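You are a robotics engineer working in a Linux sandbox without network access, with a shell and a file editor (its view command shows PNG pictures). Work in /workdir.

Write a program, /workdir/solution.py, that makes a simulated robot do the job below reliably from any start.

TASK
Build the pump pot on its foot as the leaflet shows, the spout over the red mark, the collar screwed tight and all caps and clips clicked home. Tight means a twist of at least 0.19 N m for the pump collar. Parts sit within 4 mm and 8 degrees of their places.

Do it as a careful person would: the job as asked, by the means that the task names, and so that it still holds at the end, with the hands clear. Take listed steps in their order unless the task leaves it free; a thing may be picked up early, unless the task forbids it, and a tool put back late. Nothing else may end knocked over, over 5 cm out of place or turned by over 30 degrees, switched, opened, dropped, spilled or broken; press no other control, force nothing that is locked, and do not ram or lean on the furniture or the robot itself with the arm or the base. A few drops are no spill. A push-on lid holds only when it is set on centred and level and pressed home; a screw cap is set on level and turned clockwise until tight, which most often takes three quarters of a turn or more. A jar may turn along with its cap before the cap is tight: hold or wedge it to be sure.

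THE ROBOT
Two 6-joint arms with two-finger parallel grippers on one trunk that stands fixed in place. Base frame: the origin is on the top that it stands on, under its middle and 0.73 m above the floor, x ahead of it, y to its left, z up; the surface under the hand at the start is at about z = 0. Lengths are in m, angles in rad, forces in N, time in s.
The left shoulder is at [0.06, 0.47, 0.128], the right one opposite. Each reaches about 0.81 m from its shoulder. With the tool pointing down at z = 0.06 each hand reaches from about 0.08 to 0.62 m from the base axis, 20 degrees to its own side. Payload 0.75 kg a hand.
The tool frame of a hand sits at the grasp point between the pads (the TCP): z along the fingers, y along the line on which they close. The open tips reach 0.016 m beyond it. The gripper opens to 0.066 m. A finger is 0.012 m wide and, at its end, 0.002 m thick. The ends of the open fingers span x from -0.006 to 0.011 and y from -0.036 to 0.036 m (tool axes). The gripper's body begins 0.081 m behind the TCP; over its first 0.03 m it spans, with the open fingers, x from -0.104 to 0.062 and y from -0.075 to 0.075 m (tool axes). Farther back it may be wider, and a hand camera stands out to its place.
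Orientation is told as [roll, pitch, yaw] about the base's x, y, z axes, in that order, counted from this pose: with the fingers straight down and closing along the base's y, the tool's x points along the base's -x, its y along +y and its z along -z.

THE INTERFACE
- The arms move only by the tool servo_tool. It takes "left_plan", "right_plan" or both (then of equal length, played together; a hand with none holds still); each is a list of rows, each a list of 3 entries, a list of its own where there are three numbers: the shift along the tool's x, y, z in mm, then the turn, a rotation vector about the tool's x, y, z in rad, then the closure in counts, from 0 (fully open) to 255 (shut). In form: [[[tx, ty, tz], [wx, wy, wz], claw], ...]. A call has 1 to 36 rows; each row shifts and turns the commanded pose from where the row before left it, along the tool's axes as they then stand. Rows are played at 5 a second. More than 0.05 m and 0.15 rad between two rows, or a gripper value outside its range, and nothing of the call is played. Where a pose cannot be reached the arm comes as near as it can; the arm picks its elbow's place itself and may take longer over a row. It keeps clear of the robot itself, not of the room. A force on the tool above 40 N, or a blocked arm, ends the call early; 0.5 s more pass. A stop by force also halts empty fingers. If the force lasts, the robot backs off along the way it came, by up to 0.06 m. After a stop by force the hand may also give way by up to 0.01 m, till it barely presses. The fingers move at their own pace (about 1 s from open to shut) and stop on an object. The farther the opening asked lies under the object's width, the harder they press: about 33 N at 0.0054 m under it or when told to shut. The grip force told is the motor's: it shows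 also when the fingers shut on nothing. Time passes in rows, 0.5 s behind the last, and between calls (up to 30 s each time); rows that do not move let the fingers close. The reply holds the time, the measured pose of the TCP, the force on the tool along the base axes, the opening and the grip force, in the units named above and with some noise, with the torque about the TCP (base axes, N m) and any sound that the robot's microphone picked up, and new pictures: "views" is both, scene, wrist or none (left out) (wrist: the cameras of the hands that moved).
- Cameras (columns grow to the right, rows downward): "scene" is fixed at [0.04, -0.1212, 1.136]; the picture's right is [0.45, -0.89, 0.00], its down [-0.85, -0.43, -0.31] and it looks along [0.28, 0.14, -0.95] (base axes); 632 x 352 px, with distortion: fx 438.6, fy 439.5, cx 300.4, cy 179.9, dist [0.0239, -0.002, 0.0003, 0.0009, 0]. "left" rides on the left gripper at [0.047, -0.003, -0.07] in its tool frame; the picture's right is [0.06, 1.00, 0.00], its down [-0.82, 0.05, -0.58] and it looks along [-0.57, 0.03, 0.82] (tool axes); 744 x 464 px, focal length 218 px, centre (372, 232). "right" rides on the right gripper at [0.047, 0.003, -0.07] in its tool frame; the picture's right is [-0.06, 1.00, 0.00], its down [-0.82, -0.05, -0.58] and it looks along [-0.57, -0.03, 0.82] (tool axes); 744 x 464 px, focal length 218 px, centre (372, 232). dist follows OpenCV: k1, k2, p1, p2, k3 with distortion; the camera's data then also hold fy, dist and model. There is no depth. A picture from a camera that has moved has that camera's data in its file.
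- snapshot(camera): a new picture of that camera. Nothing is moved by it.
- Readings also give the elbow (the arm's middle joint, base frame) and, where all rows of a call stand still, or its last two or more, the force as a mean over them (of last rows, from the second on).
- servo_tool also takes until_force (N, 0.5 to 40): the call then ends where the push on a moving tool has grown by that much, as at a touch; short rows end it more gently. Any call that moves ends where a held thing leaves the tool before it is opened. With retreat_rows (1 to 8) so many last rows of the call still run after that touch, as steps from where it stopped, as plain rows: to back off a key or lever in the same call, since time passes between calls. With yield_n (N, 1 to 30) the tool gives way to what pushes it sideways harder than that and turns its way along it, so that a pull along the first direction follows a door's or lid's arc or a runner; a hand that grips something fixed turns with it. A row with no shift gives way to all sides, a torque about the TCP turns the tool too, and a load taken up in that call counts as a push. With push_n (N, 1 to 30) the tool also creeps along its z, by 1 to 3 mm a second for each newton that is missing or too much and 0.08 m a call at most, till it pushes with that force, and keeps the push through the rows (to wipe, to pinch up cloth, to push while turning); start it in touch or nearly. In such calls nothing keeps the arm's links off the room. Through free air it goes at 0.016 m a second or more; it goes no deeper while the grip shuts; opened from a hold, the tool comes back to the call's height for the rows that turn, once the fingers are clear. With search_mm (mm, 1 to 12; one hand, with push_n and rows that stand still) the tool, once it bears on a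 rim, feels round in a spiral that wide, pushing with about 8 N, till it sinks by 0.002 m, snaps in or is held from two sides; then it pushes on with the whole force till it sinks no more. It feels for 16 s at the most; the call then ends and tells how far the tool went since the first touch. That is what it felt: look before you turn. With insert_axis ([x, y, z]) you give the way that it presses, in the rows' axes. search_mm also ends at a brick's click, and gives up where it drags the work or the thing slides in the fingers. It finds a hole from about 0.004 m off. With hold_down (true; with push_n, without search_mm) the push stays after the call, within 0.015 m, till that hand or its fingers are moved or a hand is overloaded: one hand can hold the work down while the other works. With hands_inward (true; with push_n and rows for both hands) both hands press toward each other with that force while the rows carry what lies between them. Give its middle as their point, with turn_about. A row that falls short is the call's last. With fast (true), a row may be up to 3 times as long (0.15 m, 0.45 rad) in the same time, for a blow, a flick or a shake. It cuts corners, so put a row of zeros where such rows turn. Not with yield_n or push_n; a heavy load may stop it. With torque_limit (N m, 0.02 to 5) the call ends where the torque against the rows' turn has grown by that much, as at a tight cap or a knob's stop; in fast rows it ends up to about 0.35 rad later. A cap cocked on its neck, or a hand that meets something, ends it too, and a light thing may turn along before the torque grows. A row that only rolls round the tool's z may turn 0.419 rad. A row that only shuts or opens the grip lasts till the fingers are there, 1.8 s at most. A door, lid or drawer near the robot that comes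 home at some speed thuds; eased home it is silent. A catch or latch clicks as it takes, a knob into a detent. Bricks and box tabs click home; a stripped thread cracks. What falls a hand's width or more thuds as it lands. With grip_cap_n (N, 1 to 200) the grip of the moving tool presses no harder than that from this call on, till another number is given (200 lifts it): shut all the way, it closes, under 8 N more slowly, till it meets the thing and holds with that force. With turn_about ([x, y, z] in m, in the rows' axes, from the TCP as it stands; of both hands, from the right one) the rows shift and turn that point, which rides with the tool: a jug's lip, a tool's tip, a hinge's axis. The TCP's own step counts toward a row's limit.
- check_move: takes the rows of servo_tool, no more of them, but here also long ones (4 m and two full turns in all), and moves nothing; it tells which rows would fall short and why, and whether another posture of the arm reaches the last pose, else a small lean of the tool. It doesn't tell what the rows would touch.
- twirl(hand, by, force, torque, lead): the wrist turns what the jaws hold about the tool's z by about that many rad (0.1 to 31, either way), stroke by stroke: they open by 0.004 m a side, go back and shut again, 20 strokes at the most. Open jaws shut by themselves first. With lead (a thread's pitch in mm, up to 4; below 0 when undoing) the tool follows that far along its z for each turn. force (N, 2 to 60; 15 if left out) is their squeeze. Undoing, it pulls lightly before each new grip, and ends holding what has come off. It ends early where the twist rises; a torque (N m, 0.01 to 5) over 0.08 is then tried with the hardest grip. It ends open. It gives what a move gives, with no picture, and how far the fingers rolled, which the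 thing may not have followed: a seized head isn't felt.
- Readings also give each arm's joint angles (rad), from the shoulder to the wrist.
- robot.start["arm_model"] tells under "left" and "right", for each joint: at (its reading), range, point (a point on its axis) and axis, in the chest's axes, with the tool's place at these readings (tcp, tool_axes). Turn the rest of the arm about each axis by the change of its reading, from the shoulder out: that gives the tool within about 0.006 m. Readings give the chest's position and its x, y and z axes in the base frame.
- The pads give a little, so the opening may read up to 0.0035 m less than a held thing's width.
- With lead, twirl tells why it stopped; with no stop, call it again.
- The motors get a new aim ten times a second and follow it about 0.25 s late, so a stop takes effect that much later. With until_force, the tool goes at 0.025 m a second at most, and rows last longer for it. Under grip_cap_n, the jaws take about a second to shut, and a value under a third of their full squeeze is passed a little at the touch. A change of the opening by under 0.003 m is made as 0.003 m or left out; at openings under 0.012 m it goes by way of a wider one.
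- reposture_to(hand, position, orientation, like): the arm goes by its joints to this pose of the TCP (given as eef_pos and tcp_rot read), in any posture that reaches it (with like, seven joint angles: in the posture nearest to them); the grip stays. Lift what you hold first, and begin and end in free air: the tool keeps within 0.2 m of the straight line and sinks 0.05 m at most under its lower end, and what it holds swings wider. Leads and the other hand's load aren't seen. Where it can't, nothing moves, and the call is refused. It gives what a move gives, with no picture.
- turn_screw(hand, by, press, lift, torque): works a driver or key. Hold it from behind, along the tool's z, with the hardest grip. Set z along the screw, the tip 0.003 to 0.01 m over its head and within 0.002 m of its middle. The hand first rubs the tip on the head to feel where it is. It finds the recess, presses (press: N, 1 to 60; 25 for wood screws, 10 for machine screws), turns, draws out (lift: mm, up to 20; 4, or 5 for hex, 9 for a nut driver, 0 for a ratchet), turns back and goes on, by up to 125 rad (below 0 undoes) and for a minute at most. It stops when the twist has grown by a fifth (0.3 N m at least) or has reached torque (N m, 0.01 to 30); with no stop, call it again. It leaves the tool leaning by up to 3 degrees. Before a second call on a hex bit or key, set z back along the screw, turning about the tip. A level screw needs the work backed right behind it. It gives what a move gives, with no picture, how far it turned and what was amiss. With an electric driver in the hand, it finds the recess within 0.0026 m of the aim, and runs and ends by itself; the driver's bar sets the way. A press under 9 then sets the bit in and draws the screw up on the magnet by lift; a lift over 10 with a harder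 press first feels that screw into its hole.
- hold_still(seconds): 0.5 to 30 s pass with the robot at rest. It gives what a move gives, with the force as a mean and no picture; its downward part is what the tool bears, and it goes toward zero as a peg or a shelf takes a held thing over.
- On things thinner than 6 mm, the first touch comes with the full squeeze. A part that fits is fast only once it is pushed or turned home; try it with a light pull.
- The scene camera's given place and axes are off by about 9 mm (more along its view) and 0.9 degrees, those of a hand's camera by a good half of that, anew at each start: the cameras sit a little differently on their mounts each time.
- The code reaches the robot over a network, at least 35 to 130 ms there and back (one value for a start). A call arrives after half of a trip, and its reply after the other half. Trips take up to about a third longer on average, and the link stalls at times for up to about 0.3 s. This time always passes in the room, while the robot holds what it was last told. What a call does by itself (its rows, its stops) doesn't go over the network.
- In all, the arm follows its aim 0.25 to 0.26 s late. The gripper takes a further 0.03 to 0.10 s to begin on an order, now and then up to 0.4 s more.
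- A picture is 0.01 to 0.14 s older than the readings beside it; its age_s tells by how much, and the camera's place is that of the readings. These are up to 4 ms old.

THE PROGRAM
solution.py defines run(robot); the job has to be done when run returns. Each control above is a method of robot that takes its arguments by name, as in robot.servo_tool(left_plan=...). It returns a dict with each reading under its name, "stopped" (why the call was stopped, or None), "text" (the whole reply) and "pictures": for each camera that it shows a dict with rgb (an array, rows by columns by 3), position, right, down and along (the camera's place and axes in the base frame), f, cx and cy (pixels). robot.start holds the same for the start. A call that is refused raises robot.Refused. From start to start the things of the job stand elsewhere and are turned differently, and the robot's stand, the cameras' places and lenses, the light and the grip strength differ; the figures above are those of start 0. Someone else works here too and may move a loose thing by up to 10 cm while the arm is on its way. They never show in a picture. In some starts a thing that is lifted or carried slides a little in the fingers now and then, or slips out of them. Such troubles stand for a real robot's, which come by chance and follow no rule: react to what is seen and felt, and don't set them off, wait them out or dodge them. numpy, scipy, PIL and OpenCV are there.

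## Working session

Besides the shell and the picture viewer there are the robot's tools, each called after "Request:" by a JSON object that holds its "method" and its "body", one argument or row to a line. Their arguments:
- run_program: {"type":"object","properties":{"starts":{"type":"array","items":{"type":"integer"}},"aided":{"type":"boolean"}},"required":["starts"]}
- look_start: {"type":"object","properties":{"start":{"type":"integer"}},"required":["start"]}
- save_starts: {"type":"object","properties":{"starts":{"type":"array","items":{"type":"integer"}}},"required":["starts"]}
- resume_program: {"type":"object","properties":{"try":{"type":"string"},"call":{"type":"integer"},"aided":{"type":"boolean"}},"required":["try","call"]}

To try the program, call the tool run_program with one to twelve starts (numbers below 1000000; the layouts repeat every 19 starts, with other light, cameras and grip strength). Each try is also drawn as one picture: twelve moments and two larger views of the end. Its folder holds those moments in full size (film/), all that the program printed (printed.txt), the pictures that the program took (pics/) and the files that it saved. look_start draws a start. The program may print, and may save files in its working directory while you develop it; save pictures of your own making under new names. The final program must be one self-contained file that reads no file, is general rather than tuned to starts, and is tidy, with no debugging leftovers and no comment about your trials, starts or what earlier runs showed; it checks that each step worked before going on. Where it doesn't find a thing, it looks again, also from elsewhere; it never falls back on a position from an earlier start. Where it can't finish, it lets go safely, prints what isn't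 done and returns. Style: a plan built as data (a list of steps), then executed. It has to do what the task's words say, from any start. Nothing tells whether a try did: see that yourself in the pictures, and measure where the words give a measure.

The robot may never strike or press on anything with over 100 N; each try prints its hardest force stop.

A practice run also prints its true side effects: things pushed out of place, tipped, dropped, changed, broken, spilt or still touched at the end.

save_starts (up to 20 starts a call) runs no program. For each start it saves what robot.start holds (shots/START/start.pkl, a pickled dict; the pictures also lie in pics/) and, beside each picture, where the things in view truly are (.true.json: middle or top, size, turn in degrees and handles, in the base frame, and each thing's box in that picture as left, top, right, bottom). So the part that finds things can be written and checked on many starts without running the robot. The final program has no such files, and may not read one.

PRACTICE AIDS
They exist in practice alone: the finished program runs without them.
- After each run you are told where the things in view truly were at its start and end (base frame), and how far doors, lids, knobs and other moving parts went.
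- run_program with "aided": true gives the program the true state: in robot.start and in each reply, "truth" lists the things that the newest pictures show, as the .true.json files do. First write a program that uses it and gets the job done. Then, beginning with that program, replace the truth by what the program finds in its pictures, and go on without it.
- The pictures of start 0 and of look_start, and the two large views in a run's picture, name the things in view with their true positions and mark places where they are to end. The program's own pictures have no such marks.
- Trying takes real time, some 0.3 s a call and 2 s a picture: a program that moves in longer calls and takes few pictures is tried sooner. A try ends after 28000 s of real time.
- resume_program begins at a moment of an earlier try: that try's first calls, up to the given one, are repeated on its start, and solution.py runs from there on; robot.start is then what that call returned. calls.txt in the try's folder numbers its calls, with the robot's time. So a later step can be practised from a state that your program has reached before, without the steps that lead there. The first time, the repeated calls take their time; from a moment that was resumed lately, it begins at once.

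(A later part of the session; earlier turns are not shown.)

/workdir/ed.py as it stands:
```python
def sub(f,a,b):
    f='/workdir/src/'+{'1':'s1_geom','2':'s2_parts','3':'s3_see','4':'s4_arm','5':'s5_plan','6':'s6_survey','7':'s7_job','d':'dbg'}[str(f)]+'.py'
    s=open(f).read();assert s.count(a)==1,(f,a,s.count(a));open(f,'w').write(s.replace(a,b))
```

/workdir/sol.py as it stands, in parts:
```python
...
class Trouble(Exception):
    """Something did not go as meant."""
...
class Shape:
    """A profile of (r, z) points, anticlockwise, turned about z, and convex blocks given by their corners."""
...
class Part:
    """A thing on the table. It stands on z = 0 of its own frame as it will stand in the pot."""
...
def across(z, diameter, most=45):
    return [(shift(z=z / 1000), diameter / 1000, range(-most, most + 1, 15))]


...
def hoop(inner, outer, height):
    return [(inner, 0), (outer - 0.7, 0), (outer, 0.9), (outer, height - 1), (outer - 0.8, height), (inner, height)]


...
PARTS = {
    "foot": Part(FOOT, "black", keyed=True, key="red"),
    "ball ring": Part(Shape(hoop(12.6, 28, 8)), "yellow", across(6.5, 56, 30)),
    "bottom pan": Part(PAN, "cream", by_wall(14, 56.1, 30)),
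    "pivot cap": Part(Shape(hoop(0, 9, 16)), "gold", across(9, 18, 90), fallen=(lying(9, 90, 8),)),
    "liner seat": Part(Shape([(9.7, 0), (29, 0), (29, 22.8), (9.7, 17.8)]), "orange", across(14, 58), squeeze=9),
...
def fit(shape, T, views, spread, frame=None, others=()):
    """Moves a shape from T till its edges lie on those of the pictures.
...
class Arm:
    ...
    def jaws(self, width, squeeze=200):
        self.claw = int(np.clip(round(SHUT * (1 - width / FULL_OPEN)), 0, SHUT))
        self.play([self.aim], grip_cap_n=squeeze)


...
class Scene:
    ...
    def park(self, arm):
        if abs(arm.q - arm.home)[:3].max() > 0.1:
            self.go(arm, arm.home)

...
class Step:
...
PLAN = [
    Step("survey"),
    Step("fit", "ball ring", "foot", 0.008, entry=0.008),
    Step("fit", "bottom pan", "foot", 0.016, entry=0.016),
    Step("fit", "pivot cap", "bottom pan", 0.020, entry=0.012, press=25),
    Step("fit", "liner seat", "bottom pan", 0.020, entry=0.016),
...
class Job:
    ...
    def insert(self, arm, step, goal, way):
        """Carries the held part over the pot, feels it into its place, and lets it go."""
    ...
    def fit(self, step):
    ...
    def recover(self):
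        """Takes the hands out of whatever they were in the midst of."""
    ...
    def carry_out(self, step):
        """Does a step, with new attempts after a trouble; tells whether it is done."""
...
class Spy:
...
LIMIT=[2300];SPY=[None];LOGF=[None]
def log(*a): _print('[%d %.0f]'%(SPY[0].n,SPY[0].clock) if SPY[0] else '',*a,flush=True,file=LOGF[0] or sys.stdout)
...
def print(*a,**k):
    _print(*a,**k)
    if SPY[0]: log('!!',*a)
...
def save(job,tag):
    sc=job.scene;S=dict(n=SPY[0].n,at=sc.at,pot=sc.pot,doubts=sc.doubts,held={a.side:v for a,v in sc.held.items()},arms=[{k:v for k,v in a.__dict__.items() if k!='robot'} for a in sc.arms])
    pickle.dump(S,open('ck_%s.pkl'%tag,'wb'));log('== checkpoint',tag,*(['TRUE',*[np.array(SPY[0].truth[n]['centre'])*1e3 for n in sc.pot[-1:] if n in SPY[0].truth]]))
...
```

```bash
cd /workdir && cat src/s3_see.py && cat t29.py t31.py ed.py lg
```

```text
# ---------------------------------------------------------------- pictures

SWELL = 0.5     # pixels
SPHERE = unit(np.array([p for p in np.ndindex(3, 3, 3) if p != (1, 1, 1)]) - 1.0)


def fingertips(width):
    """The front half of the two fingers, in the tool's frame."""
    half = width * 500
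    return Shape(blocks=[[(x, side * half, 16) for x in (-2.1, 8.3)]
                         + [(x, side * (half + y), -32) for x in (-16.6, 17.9) for y in (3.4, 21)] for side in (-1, 1)])


def finger_backs(width):
    half = width * 500
    return Shape(blocks=[[(x, side * (half + y), z) for z, xs, ys in ((-30, (-17, 18), (2.5, 22)),
                                                                      (-52, (-28, 29), (4.5, 29)),
                                                                      (-62, (-28, 29), (5, 29)))
                          for x in xs for y in ys] for side in (-1, 1)])


def camera_pose(picture):
    axes = np.c_[picture["right"], picture["down"], picture["along"]]
    return pose(Rotation.from_matrix(axes).as_matrix(), picture["position"])


class View:
    """A picture of an arm's camera, the pose T of that camera, and the pixels that the robot itself leaves free."""

    def __init__(self, picture, arm, balls):
        self.rgb, self.f = picture["rgb"], picture["f"]
        self.centre = np.array([picture["cx"], picture["cy"]]) - 0.5
        self.arm, self.q, self.width, self.balls = arm, arm.q, arm.width, balls
        self.shades = None
        self.orient()

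    def orient(self):
        """Places the camera by the arm's calibration as it now stands."""
        self.tool = self.arm.tool(self.q)
        self.T = self.tool @ self.arm.lens()
        self.own = [(fingertips(self.width + 0.001), self.tool)]
        self.free = np.pad(np.ones_like(self.rgb[8:, 8:, 0]), 4)
        for corners in finger_backs(self.width).blocks:
            self.mask(apply(self.tool, corners))
        for *middle, radius in self.balls:
            self.mask(middle + SPHERE * radius)

    def pixels(self, local):
        return local[..., :2] / np.maximum(local[..., 2:], 1e-3) * self.f + self.centre

    def project(self, points):
        return self.pixels(apply(inv(self.T), points))

    def mask(self, points):
        """Takes the convex hull of the points out of the free pixels."""
        local = apply(inv(self.T), points)
        if (local[:, 2] > 0.004).sum() > 2:
            corners = np.clip(self.pixels(local[local[:, 2] > 0.004]), -3e4, 3e4).astype(np.int32)
            cv2.fillConvexPoly(self.free, cv2.convexHull(corners), 0)

    def without(self, things):
        """The same view with the pixels of these things taken out."""
        view = copy(self)
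        view.free = np.ones_like(self.free)
        for shape, T in things:
            for piece in shape.pieces:
                view.mask(apply(T, piece))
        view.free = self.free & cv2.erode(view.free, np.ones((5, 5), np.uint8))
        return view

    def pick(self, image, uv):
        rows, columns = self.free.shape
        return image[np.clip(uv[..., 1] + 0.5, 0, rows - 1).astype(int), np.clip(uv[..., 0] + 0.5, 0, columns - 1).astype(int)]

    def sees(self, uv):
        return self.pick(self.free, uv) > 0

    def outline(self, shape, T, others=(), spacing=3.0):
        """Where the edges of a shape at T show: points in the base frame, their pixels and normals there."""
        M = inv(self.T) @ T
        eye = inv(M)[:3, 3]
        step = spacing * max(norm(eye - shape.middle), 0.06) / self.f
        points, tangents, normals, rim = shape.edges(eye, step)
        local = apply(M, points)
        uv = self.pixels(local)
        keep = (local[:, 2] > 0.01) & self.sees(uv)
        middle = apply(T, shape.middle) - self.T[:3, 3]
        for other, at in list(others) + self.own:
            there = apply(at, other.middle) - self.T[:3, 3]
            nearest = middle * np.clip(there @ middle / (middle @ middle), 0, 1)
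            if keep.any() and norm(there - nearest) < other.radius + shape.radius:
                into = inv(at) @ T
                keep[keep] = ~other.hides(apply(into, eye), apply(into, points[keep] + normals[keep] * 5e-4))
        points, tangents, normals, rim, local, uv = (a[keep] for a in (points, tangents, normals, rim, local, uv))
        across_edge = unit(self.pixels(local + tangents @ M[:3, :3].T * 1e-4) - uv)[:, ::-1] * [1, -1]
        outward = self.pixels(local + normals @ M[:3, :3].T * 1e-4) - uv
        across_edge *= np.where((outward * across_edge).sum(1) < 0, -1, 1)[:, None]
        return apply(T, points), uv, across_edge, rim

    def sample(self, image, uv):
        flat = uv.reshape(len(uv), -1, 2).astype(np.float32)
        values = cv2.remap(image, flat, None, cv2.INTER_CUBIC, borderMode=cv2.BORDER_REPLICATE)
        return values.reshape(uv.shape[:-1] + image.shape[2:])

    def steps(self, uv, normals, reach):
        """The steps in colour along each normal, every half pixel out to the reach: offsets and strengths."""
        d = np.arange(-reach - 1.25, reach + 1.3, 0.5)
        beside = np.array([-1.3, 0, 1.3])[:, None] * (normals[:, ::-1] * [1, -1])[:, None, None]
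        colours = self.sample(self.rgb.astype(np.float32),
                              uv[:, None, None] + d[:, None, None] * normals[:, None, None] + beside).mean(2)
        rise = norm(colours[:, 3:] - colours[:, :-3])
        before, here, after = rise[:, :-2], rise[:, 1:-1], rise[:, 2:]
        peak = (here > before) & (here >= after)
        offsets = d[1:-4] + 0.75 + 0.25 * peak * (before - after) / np.minimum(before - 2 * here + after, -1e-6)
        contrast = here / (6 + 0.1 * colours.mean(2)[:, 2:-3])
        return offsets, peak * contrast ** 2 / (1 + contrast ** 2)

    def gradients(self, points, normals):
        """How many pixels each edge point moves along its normal for a shift of 1 m along each base axis."""
        local = apply(inv(self.T), points)
        slope = np.c_[normals, -(normals * local[:, :2]).sum(1) / local[:, 2]] * self.f / local[:, 2:]
        return slope @ self.T[:3, :3].T


def nearest_steps(offsets, strengths, blur):
    """For every place along each normal: the step that draws an edge there most, and its strength."""
    count = offsets.shape[1]
    best, drawn, strength = np.zeros(offsets.shape), offsets.copy(), np.zeros(offsets.shape)
    for k in range(-min(int(5 * blur), count - 1), min(int(5 * blur), count - 1) + 1):
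        here, there = np.s_[:, max(-k, 0):count - max(k, 0)], np.s_[:, max(k, 0):count + min(k, 0)]
        pull = strengths[there] * np.exp(-0.5 * (k / 2 / blur) ** 2)
        wins = pull > best[here]
        for table, value in ((best, pull), (drawn, offsets[there]), (strength, strengths[there])):
            np.copyto(table[here], value, where=wins)
    return drawn, strength


@dataclass
class Fit:
    T: np.ndarray
    match: float = 0.0      # the share of the edges that the pictures bear out
    count: int = 0          # how many edge points were in view
    swell: float = 0.0      # by how many pixels the outline shows wider than the shape's
    colour: float = 0.0     # the share of them that have the part's colour

    @property
    def quality(self):
        return self.match * self.colour


QUALITY = attrgetter("quality")


def fit(shape, T, views, spread, frame=None, others=()):
    """Moves a shape from T till its edges lie on those of the pictures.

    The spread says how far it may be off: three turns and three shifts in the given frame, or in the base's axes
    about its middle. Many guesses are drawn to the edges together, and the best one is kept. The outline may also
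    swell a little, as blur makes it, so that the size that a thing shows in does not count for too much.
    """
    frame = pose(position=apply(T, shape.middle)) if frame is None else frame
    spread, state, result = np.r_[spread, SWELL], np.zeros(7), Fit(T)
    for guesses, scatter, farthest in ((150, 1.0, 36), (40, 0.3, 10), (1, 0.0, 4), (1, 0.0, 3)):
        moved, swell = frame @ twist((state * spread)[:6]), state[6] * SWELL
        seen = [(view, *view.outline(shape, moved @ inv(frame) @ T, others, 4.5 if guesses > 1 else 3.0))
                for view in views]
        seen = [(view, points, uv + swell * rim[:, None] * normals, normals, rim)
                for view, points, uv, normals, rim in seen if len(points) > 3]
        if not seen:
            return Fit(T)
        slopes = np.vstack([view.gradients(points, normals) for view, points, _, normals, _ in seen]) @ frame[:3, :3]
        levers = (np.vstack([entry[1] for entry in seen]) - moved[:3, 3]) @ frame[:3, :3]
        J = np.c_[np.cross(levers, slopes), slopes, np.concatenate([entry[4] for entry in seen])] * spread
        reach = int(np.clip(2.5 * scatter * np.percentile(norm(J), 90) + 3, 3, farthest))
        offsets, strengths = map(np.vstack, zip(*(view.steps(uv, n, reach) for view, _, uv, n, _ in seen)))
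        trust = min(1.0, 60 / len(J))
        tried = RANDOM.normal(0, scatter, (guesses, 7))
        tried[0] = 0
        products, rows = (J[:, :, None] * J[:, None]).reshape(-1, 49), np.arange(len(J))
        for blur in (min(reach / 4, 4.0), min(reach / 5, 2.2), 1.2 if guesses > 1 else 0.8):
            drawn, strength = nearest_steps(offsets, strengths, blur)
            for _ in range(3):
                at = tried @ J.T
                column = np.clip(2 * (at + reach) + 0.5, 0, 4 * reach).astype(int)
                miss = drawn[rows, column] - at
                weight = strength[rows, column] * np.exp(-0.5 * (miss / blur) ** 2)
                score = weight.sum(1) * trust - 0.5 * ((state + tried) ** 2).sum(1)
                gain = trust * 2 / blur ** 2
                tried = tried + np.linalg.solve((weight @ products).reshape(-1, 7, 7) * gain + np.eye(7),
                                                ((weight * miss) @ J * gain - state - tried)[..., None])[..., 0]
        state = state + tried[score.argmax()]
        result = Fit(frame @ twist((state * spread)[:6]) @ inv(frame) @ T, weight[score.argmax()].mean(), len(J),
                     state[6] * SWELL)
    return result
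import sys,glob,re
for run in sys.argv[2:]:
  for d in sorted(glob.glob('runs/%s_start*'%run)):
    L=open(d+'/log.txt').read().split('\n');on=False;out=[];tr=[];last=''
    for l in L:
        if '=====' in l: on=sys.argv[1] in l and 'fit' in l
        if not on: continue
        m=re.search(r'   at \[(.*?)\].*F \[(.*?)\]',l)
        if m: tr.append('%.1f:%.0f'%(float(m[1].split()[2]),float(m[2].split()[2])))
        m=re.search(r'\] lower (\d+) \[(.*?)\]',l)
        if m:
            if m[1]!='3': out.append(('E ' if m[1]=='7' else '')+' '.join(tr[-3:])+' (%.1f)'%((float(m[2].split()[0])**2+float(m[2].split()[1])**2)**.5))
            tr=[];last=''
        m=re.search(r'check_home.*true \[(.*?)\] (\d+)',l)
        if m and not last: last='=> z%s t%s'%(m[1].split()[2],m[2]);out.append(last)
        m=re.search(r'next_move .* pitch (\d+) stop None',l)
        if m: out.append('p'+m[1])
    print(d[5:],' | '.join(out))
import sys,glob,re,pickle,numpy as np
from sol import *
for run in sys.argv[2:]:
  for d in sorted(glob.glob('runs/%s_start*'%run)):
    L=open(d+'/log.txt').read().split('\n');on=False;out=[];w=None;h=None;new=False;tip=''
    for l in L:
        if '=====' in l: on=sys.argv[1] in l and 'fit' in l
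        if not on: continue
        m=re.search(r'   at \[(.*?)\].*F \[(.*?)\] w(\S+)',l)
        if m: w=float(m[3])
        m=re.search(r'\[(\d+) .*fit sight (neck seal|trim band) hand',l)
        if m:
            f=sorted(glob.glob(d+'/fits/%04d_*%s.pkl'%(int(m[1]),m[2].replace(' ',''))))[0]
            n,T,vs,spread,frame,oth,R,t=pickle.load(open(f,'rb'));tool=frame@shift(*-PAD)
            c=apply(inv(R)@tool,np.array([(-.0021,0,.016),(.0083,0,.016)]));tip=c[:,2].min()*1e3;bias=(apply(R,PARTS[n].shape.middle)[2]-t['centre'][2])*1e3 if t else np.nan
        m=re.search(r'\] lower 4 \[(.*?)\]',l)
        if m: h=float(m[1].split()[2]);new=True
        m=re.search(r'jaws \w+ (\S+)',l)
        if m and new: out.append('tipz %.1f bias %.1f h %.1f tip@%.1f open %+.1f'%(tip,bias,h,tip+h+(146 if 'band' in sys.argv[1] else 170.5),float(m[1])-w-8));new=None
        m=re.search(r'check_home.*true \[(.*?)\] (\d+)',l)
        if m and new is None: new=False;out.append('=> z%s t%s'%(m[1].split()[2],m[2]))
    print(d[5:],' | '.join(out))
def sub(f,a,b):
    f='/workdir/src/'+{'1':'s1_geom','2':'s2_parts','3':'s3_see','4':'s4_arm','5':'s5_plan','6':'s6_survey','7':'s7_job','d':'dbg'}[str(f)]+'.py'
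    s=open(f).read();assert s.count(a)==1,(f,a,s.count(a));open(f,'w').write(s.replace(a,b))
#!/bin/bash
# ./lg RUN from to [a] : short log (calls from..to); a = with 'at' lines
f=runs/$1/log.txt
awk -v a=$2 -v b=$3 '{n=substr($1,2)+0; if(n>=a&&n<=b) print}' $f | grep -v "] settle\|] jaws\|] review $" | { [ -n "$4" ] && cat || grep -v "   at "; } | awk '{k=$1 $3 $4 $5; if($3=="fit"&&k==p) next; p=k; print}' | sed -e 's/  */ /g' -e 's/\[ /[/g' -e 's/ fit / /' | cut -c1-160
```

```bash
cd /workdir && cp -r src src_bak4 && grep -h "\] jaws" runs/036_start*/log.txt | awk '{print $5}' | sort -n | uniq -c | awk '$1>2{printf "%s:%s ",$2,$1}'; echo; grep -h "checkpoint [0-9]* " runs/036_start27/log.txt | cut -c1-70 | head -30; python t29.py seal 033 034 035 036 | cut -c1-220
```

```text
0.0:32 2.4:3 2.5:3 2.6:5 2.7:7 2.9:4 3.0:7 3.1:4 3.2:3 3.4:4 6.0:3 10.5:6 10.6:6 10.8:7 10.9:8 11.0:3 11.1:7 11.2:4 12.7:3 12.8:8 12.9:10 14.0:3 16.8:9 18.8:6 18.9:16 19.0:22 19.1:4 19.2:9 19.5:4 19.6:3 20.7:12 20.8:5 23.8:4 24.8:6 24.9:3 26.9:4 27.9:4 28.1:3 28.3:5 29.7:7 33.9:3 34.0:7 36.3:3 36.4:3 37.8:5 39.9:17 40.0:9 40.1:6 41.0:4 45.2:3 47.9:4 48.6:3 49.0:5 52.8:8 52.9:4 54.2:4 55.7:5 55.8:7 55.9:7 56.0:5 56.1:3 58.0:9 58.2:5 58.4:5 58.5:6 58.6:3 58.7:4 58.8:24 59.2:4 60.9:4 62.2:5 62.4:3 63.3:13 63.5:4 63.6:4 63.8:10 64.0:4 64.8:4 65.5:4 65.7:5 65.8:3 65.9:44 66.0:70 66.1:22 
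[62 90] == checkpoint 0 TRUE [349. -29.  16.]
[98 158] == checkpoint 1 TRUE [349. -23.  12.]
[138 211] == checkpoint 2 TRUE [349. -24.  30.]
[180 258] == checkpoint 3 TRUE [349. -23.  28.]
[233 313] == checkpoint 4 TRUE [349. -22.  32.]
[279 360] == checkpoint 5 TRUE [349. -22. 105.]
[382 494] == checkpoint 6 TRUE [349. -22.  86.]
[440 554] == checkpoint 7 TRUE [349. -22.  85.]
[540 685] == checkpoint 8 TRUE [349. -26.  52.]
[606 770] == checkpoint 9 TRUE [350. -25. 154.]
[667 842] == checkpoint 10 TRUE [349. -25. 181.]
[780 998] == checkpoint 11 TRUE [350. -25. 119.]
[919 1179] == checkpoint 12 TRUE [349. -81. 174.]
[975 1242] == checkpoint 13 TRUE [350. -25. 200.]
[1025 1297] == checkpoint 14 TRUE [350. -23. 202.]
[1076 1356] == checkpoint 15 TRUE [349. -24. 230.]
[1177 1476] == checkpoint 16 TRUE [349. -24. 229.]
[1449 1813] == checkpoint 17 TRUE [350. -26. 223.]
[1498 1868] == checkpoint 18 TRUE
[1743 2128] == checkpoint 19 TRUE
[1791 2218] == checkpoint 20 TRUE
033_start1 
033_start2 
033_start3 
034_start1 
034_start2 
034_start3 
034_start4 
035_start19 p15 | 6.1:2 5.6:2 2.2:2 (0.3) | 1.2:3 0.6:4 (1.2) | => z165. t9 | E 3.5:2 1.2:3 -0.3:1 (0.7) | => z154. t0
035_start21 p0 | 6.6:3 4.5:3 2.3:3 (1.2) |  (1.1) | => z166. t12 | E 6.6:2 1.9:2 -0.6:2 (0.6) | => z154. t0
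035_start22 p15 | 5.4:1 2.7:4 2.6:4 (0.4) |  (0.2) | => z154. t0
035_start25 p15 | 2.8:6 2.8:5 2.8:7 (0.9) | 2.9:6 2.7:10 (2.0) | => z154. t0
035_start26 p0 | 5.1:3 4.2:3 2.1:3 (0.8) | 1.2:1 1.0:3 -0.5:3 (0.5) | => z154. t0
035_start28 p0 | 5.0:3 3.6:1 2.5:3 (0.3) | 1.3:2 1.2:1 0.5:4 (0.6) | => z163. t11 | E 4.6:2 1.4:3 0.4:7 (0.4) | => z154. t0
035_start29 p15 | 7.4:3 4.5:3 1.7:3 (1.3) |  (1.5) | => z165. t12 | E 8.0:2 4.3:2 0.2:2 (0.2) | => z154. t0
035_start30 p15 | 4.3:3 3.2:2 1.1:3 (0.9) |  (0.9) | => z154. t0
035_start32 p0 | 3.1:3 3.0:2 1.1:2 (0.5) |  (1.0) | => z48. t98
035_start34 p0 | 4.0:2 3.7:2 1.5:2 (0.4) |  (0.9) | => z154. t0
035_start35 p15 | 6.2:2 3.5:6 2.0:7 (0.8) | 1.4:5 1.0:13 (1.9) | => z154. t0
035_start36 p0 | 3.1:3 3.1:2 2.1:3 (1.0) |  (1.4) | => z154. t0
036_start20 p15 | 5.2:2 4.5:5 1.7:6 (1.9) | 1.0:7 (1.6) | => z154. t0
036_start23 p15 | 8.4:2 4.5:4 2.0:4 (0.4) | 2.1:4 2.1:6 1.5:8 (1.7) | => z167. t13 | E 7.2:2 2.9:3 -0.2:2 (0.1) | => z154. t0
036_start24 
036_start27 p15 | 5.9:2 2.7:3 (1.5) |  (1.0) | => z165. t9 | E 1.4:3 1.3:3 0.1:3 (0.3) | => z154. t0
036_start31 p15 | 3.6:5 3.5:5 2.6:9 (1.4) | 2.1:4 2.3:11 (3.0) | => z154. t0
036_start32 p0 | 5.4:2 4.5:2 0.9:1 (0.7) |  (0.9) | => z154. t0
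036_start33 p15 | 4.8:2 3.1:4 1.9:4 (0.4) | 1.4:3 1.2:6 1.2:7 (1.5) | => z154. t0
036_start36 p0 | 7.2:2 2.9:2 0.8:3 (0.3) |  (0.5) | => z166. t12 | E 3.2:6 2.2:10 1.7:12 (1.1) | => z168. t21 | p15 | 4.3:3 4.0:3 2.1:2 (0.9) | 4.0:0 2.8:2 0.6:0 (1.6) | => z227. t7
036_start37 p15 | 3.8:3 2.9:3 2.1:0 (0.5) | 1.1:9 (1.7) | => z154. t0
036_start38 p15 | 3.7:2 3.6:3 1.6:2 (0.3) | 1.2:4 1.3:7 (0.9) | => z166. t13 | E 9.5:3 5.3:4 -0.1:3 (0.6) | => z154. t0
036_start45 p0 | 5.1:2 3.6:6 2.6:12 (1.5) | 2.2:13 (2.4) | => z169. t31 | p15 | 5.5:3 3.9:2 2.4:2 (0.7) | 0.9:6 0.7:8 (1.0) | => z223. t6
036_start53 p0 | 3.4:3 3.2:3 2.7:1 (0.1) |  (1.0) | => z167. t13 | E 5.9:11 5.5:8 5.0:16 (0.5) | => z167. t15 | E 5.9:10 5.3:9 4.9:11 (1.7) | => z166. t14 | E 5.6:3 2.0:3 -0.3:3 (0.7) | => z154. t0
```

```bash
cd /workdir
python - <<'E'
from ed import sub
sub(2,'''    rests: tuple = (np.eye(4),)''','''    dent: float = 0.0       # how far the fingers close on it, if any force would squash it flat
    rests: tuple = (np.eye(4),)''')
sub(7,'''        arm.jaws(0, PARTS[name].squeeze)
''','''        arm.jaws(hold.width - PARTS[name].dent if PARTS[name].dent else 0, PARTS[name].squeeze)
''')
E
cat > m_seal.py <<'E'


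def run(robot):
    n=int(os.getcwd().split('start')[-1]);dent=(0.0015,0.0025,0.004)[n%3];LIMIT[0]=470
    PARTS['neck seal']=Part(Shape(hoop(22.4,27.8,8)),'blue',across(6.5,55.6,15),dent=dent)
    SPY[0]=Spy(robot);job=Job(SPY[0]);sc=job.scene
    job.carry_out(PLAN[0]);save(job,0)
    sc.pot=['glass liner']
    step=Step('fit','neck seal','glass liner',0.113,entry=0.025,let_go=0.006);PLAN.insert(1,step)
    log('=====',1,'fit neck seal','dent',dent)
    for k in range(4):
        if SPY[0].clock>390: break
        try:
            job.fit(step);print('TRIAL ok',dent,SPY[0].truth['neck seal']['centre'],SPY[0].truth['neck seal']['tilt'])
        except Trouble as e:
            print('TRIAL trouble',dent,e,SPY[0].truth['neck seal']['centre'],SPY[0].truth['neck seal']['tilt']);job.recover()
            if sc.doubts&{'neck seal','foot','glass liner'}: break
        if 'neck seal' in sc.pot: sc.pot.remove('neck seal')
        PARTS['neck seal'].rise=0.03
E
cat >> m_seal.py <<'E'
_take=Job.take
def take(s,name,hold):
    _take(s,name,hold)
    if PARTS[name].rise>.02: s.scene.park(hold.arm)
Job.take=take
def ease_down(s,step): raise Trouble('would ease')
Job.ease_down=ease_down
E
./mk m_seal.py && python -c "import solution"
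```

```text
(no output)
```

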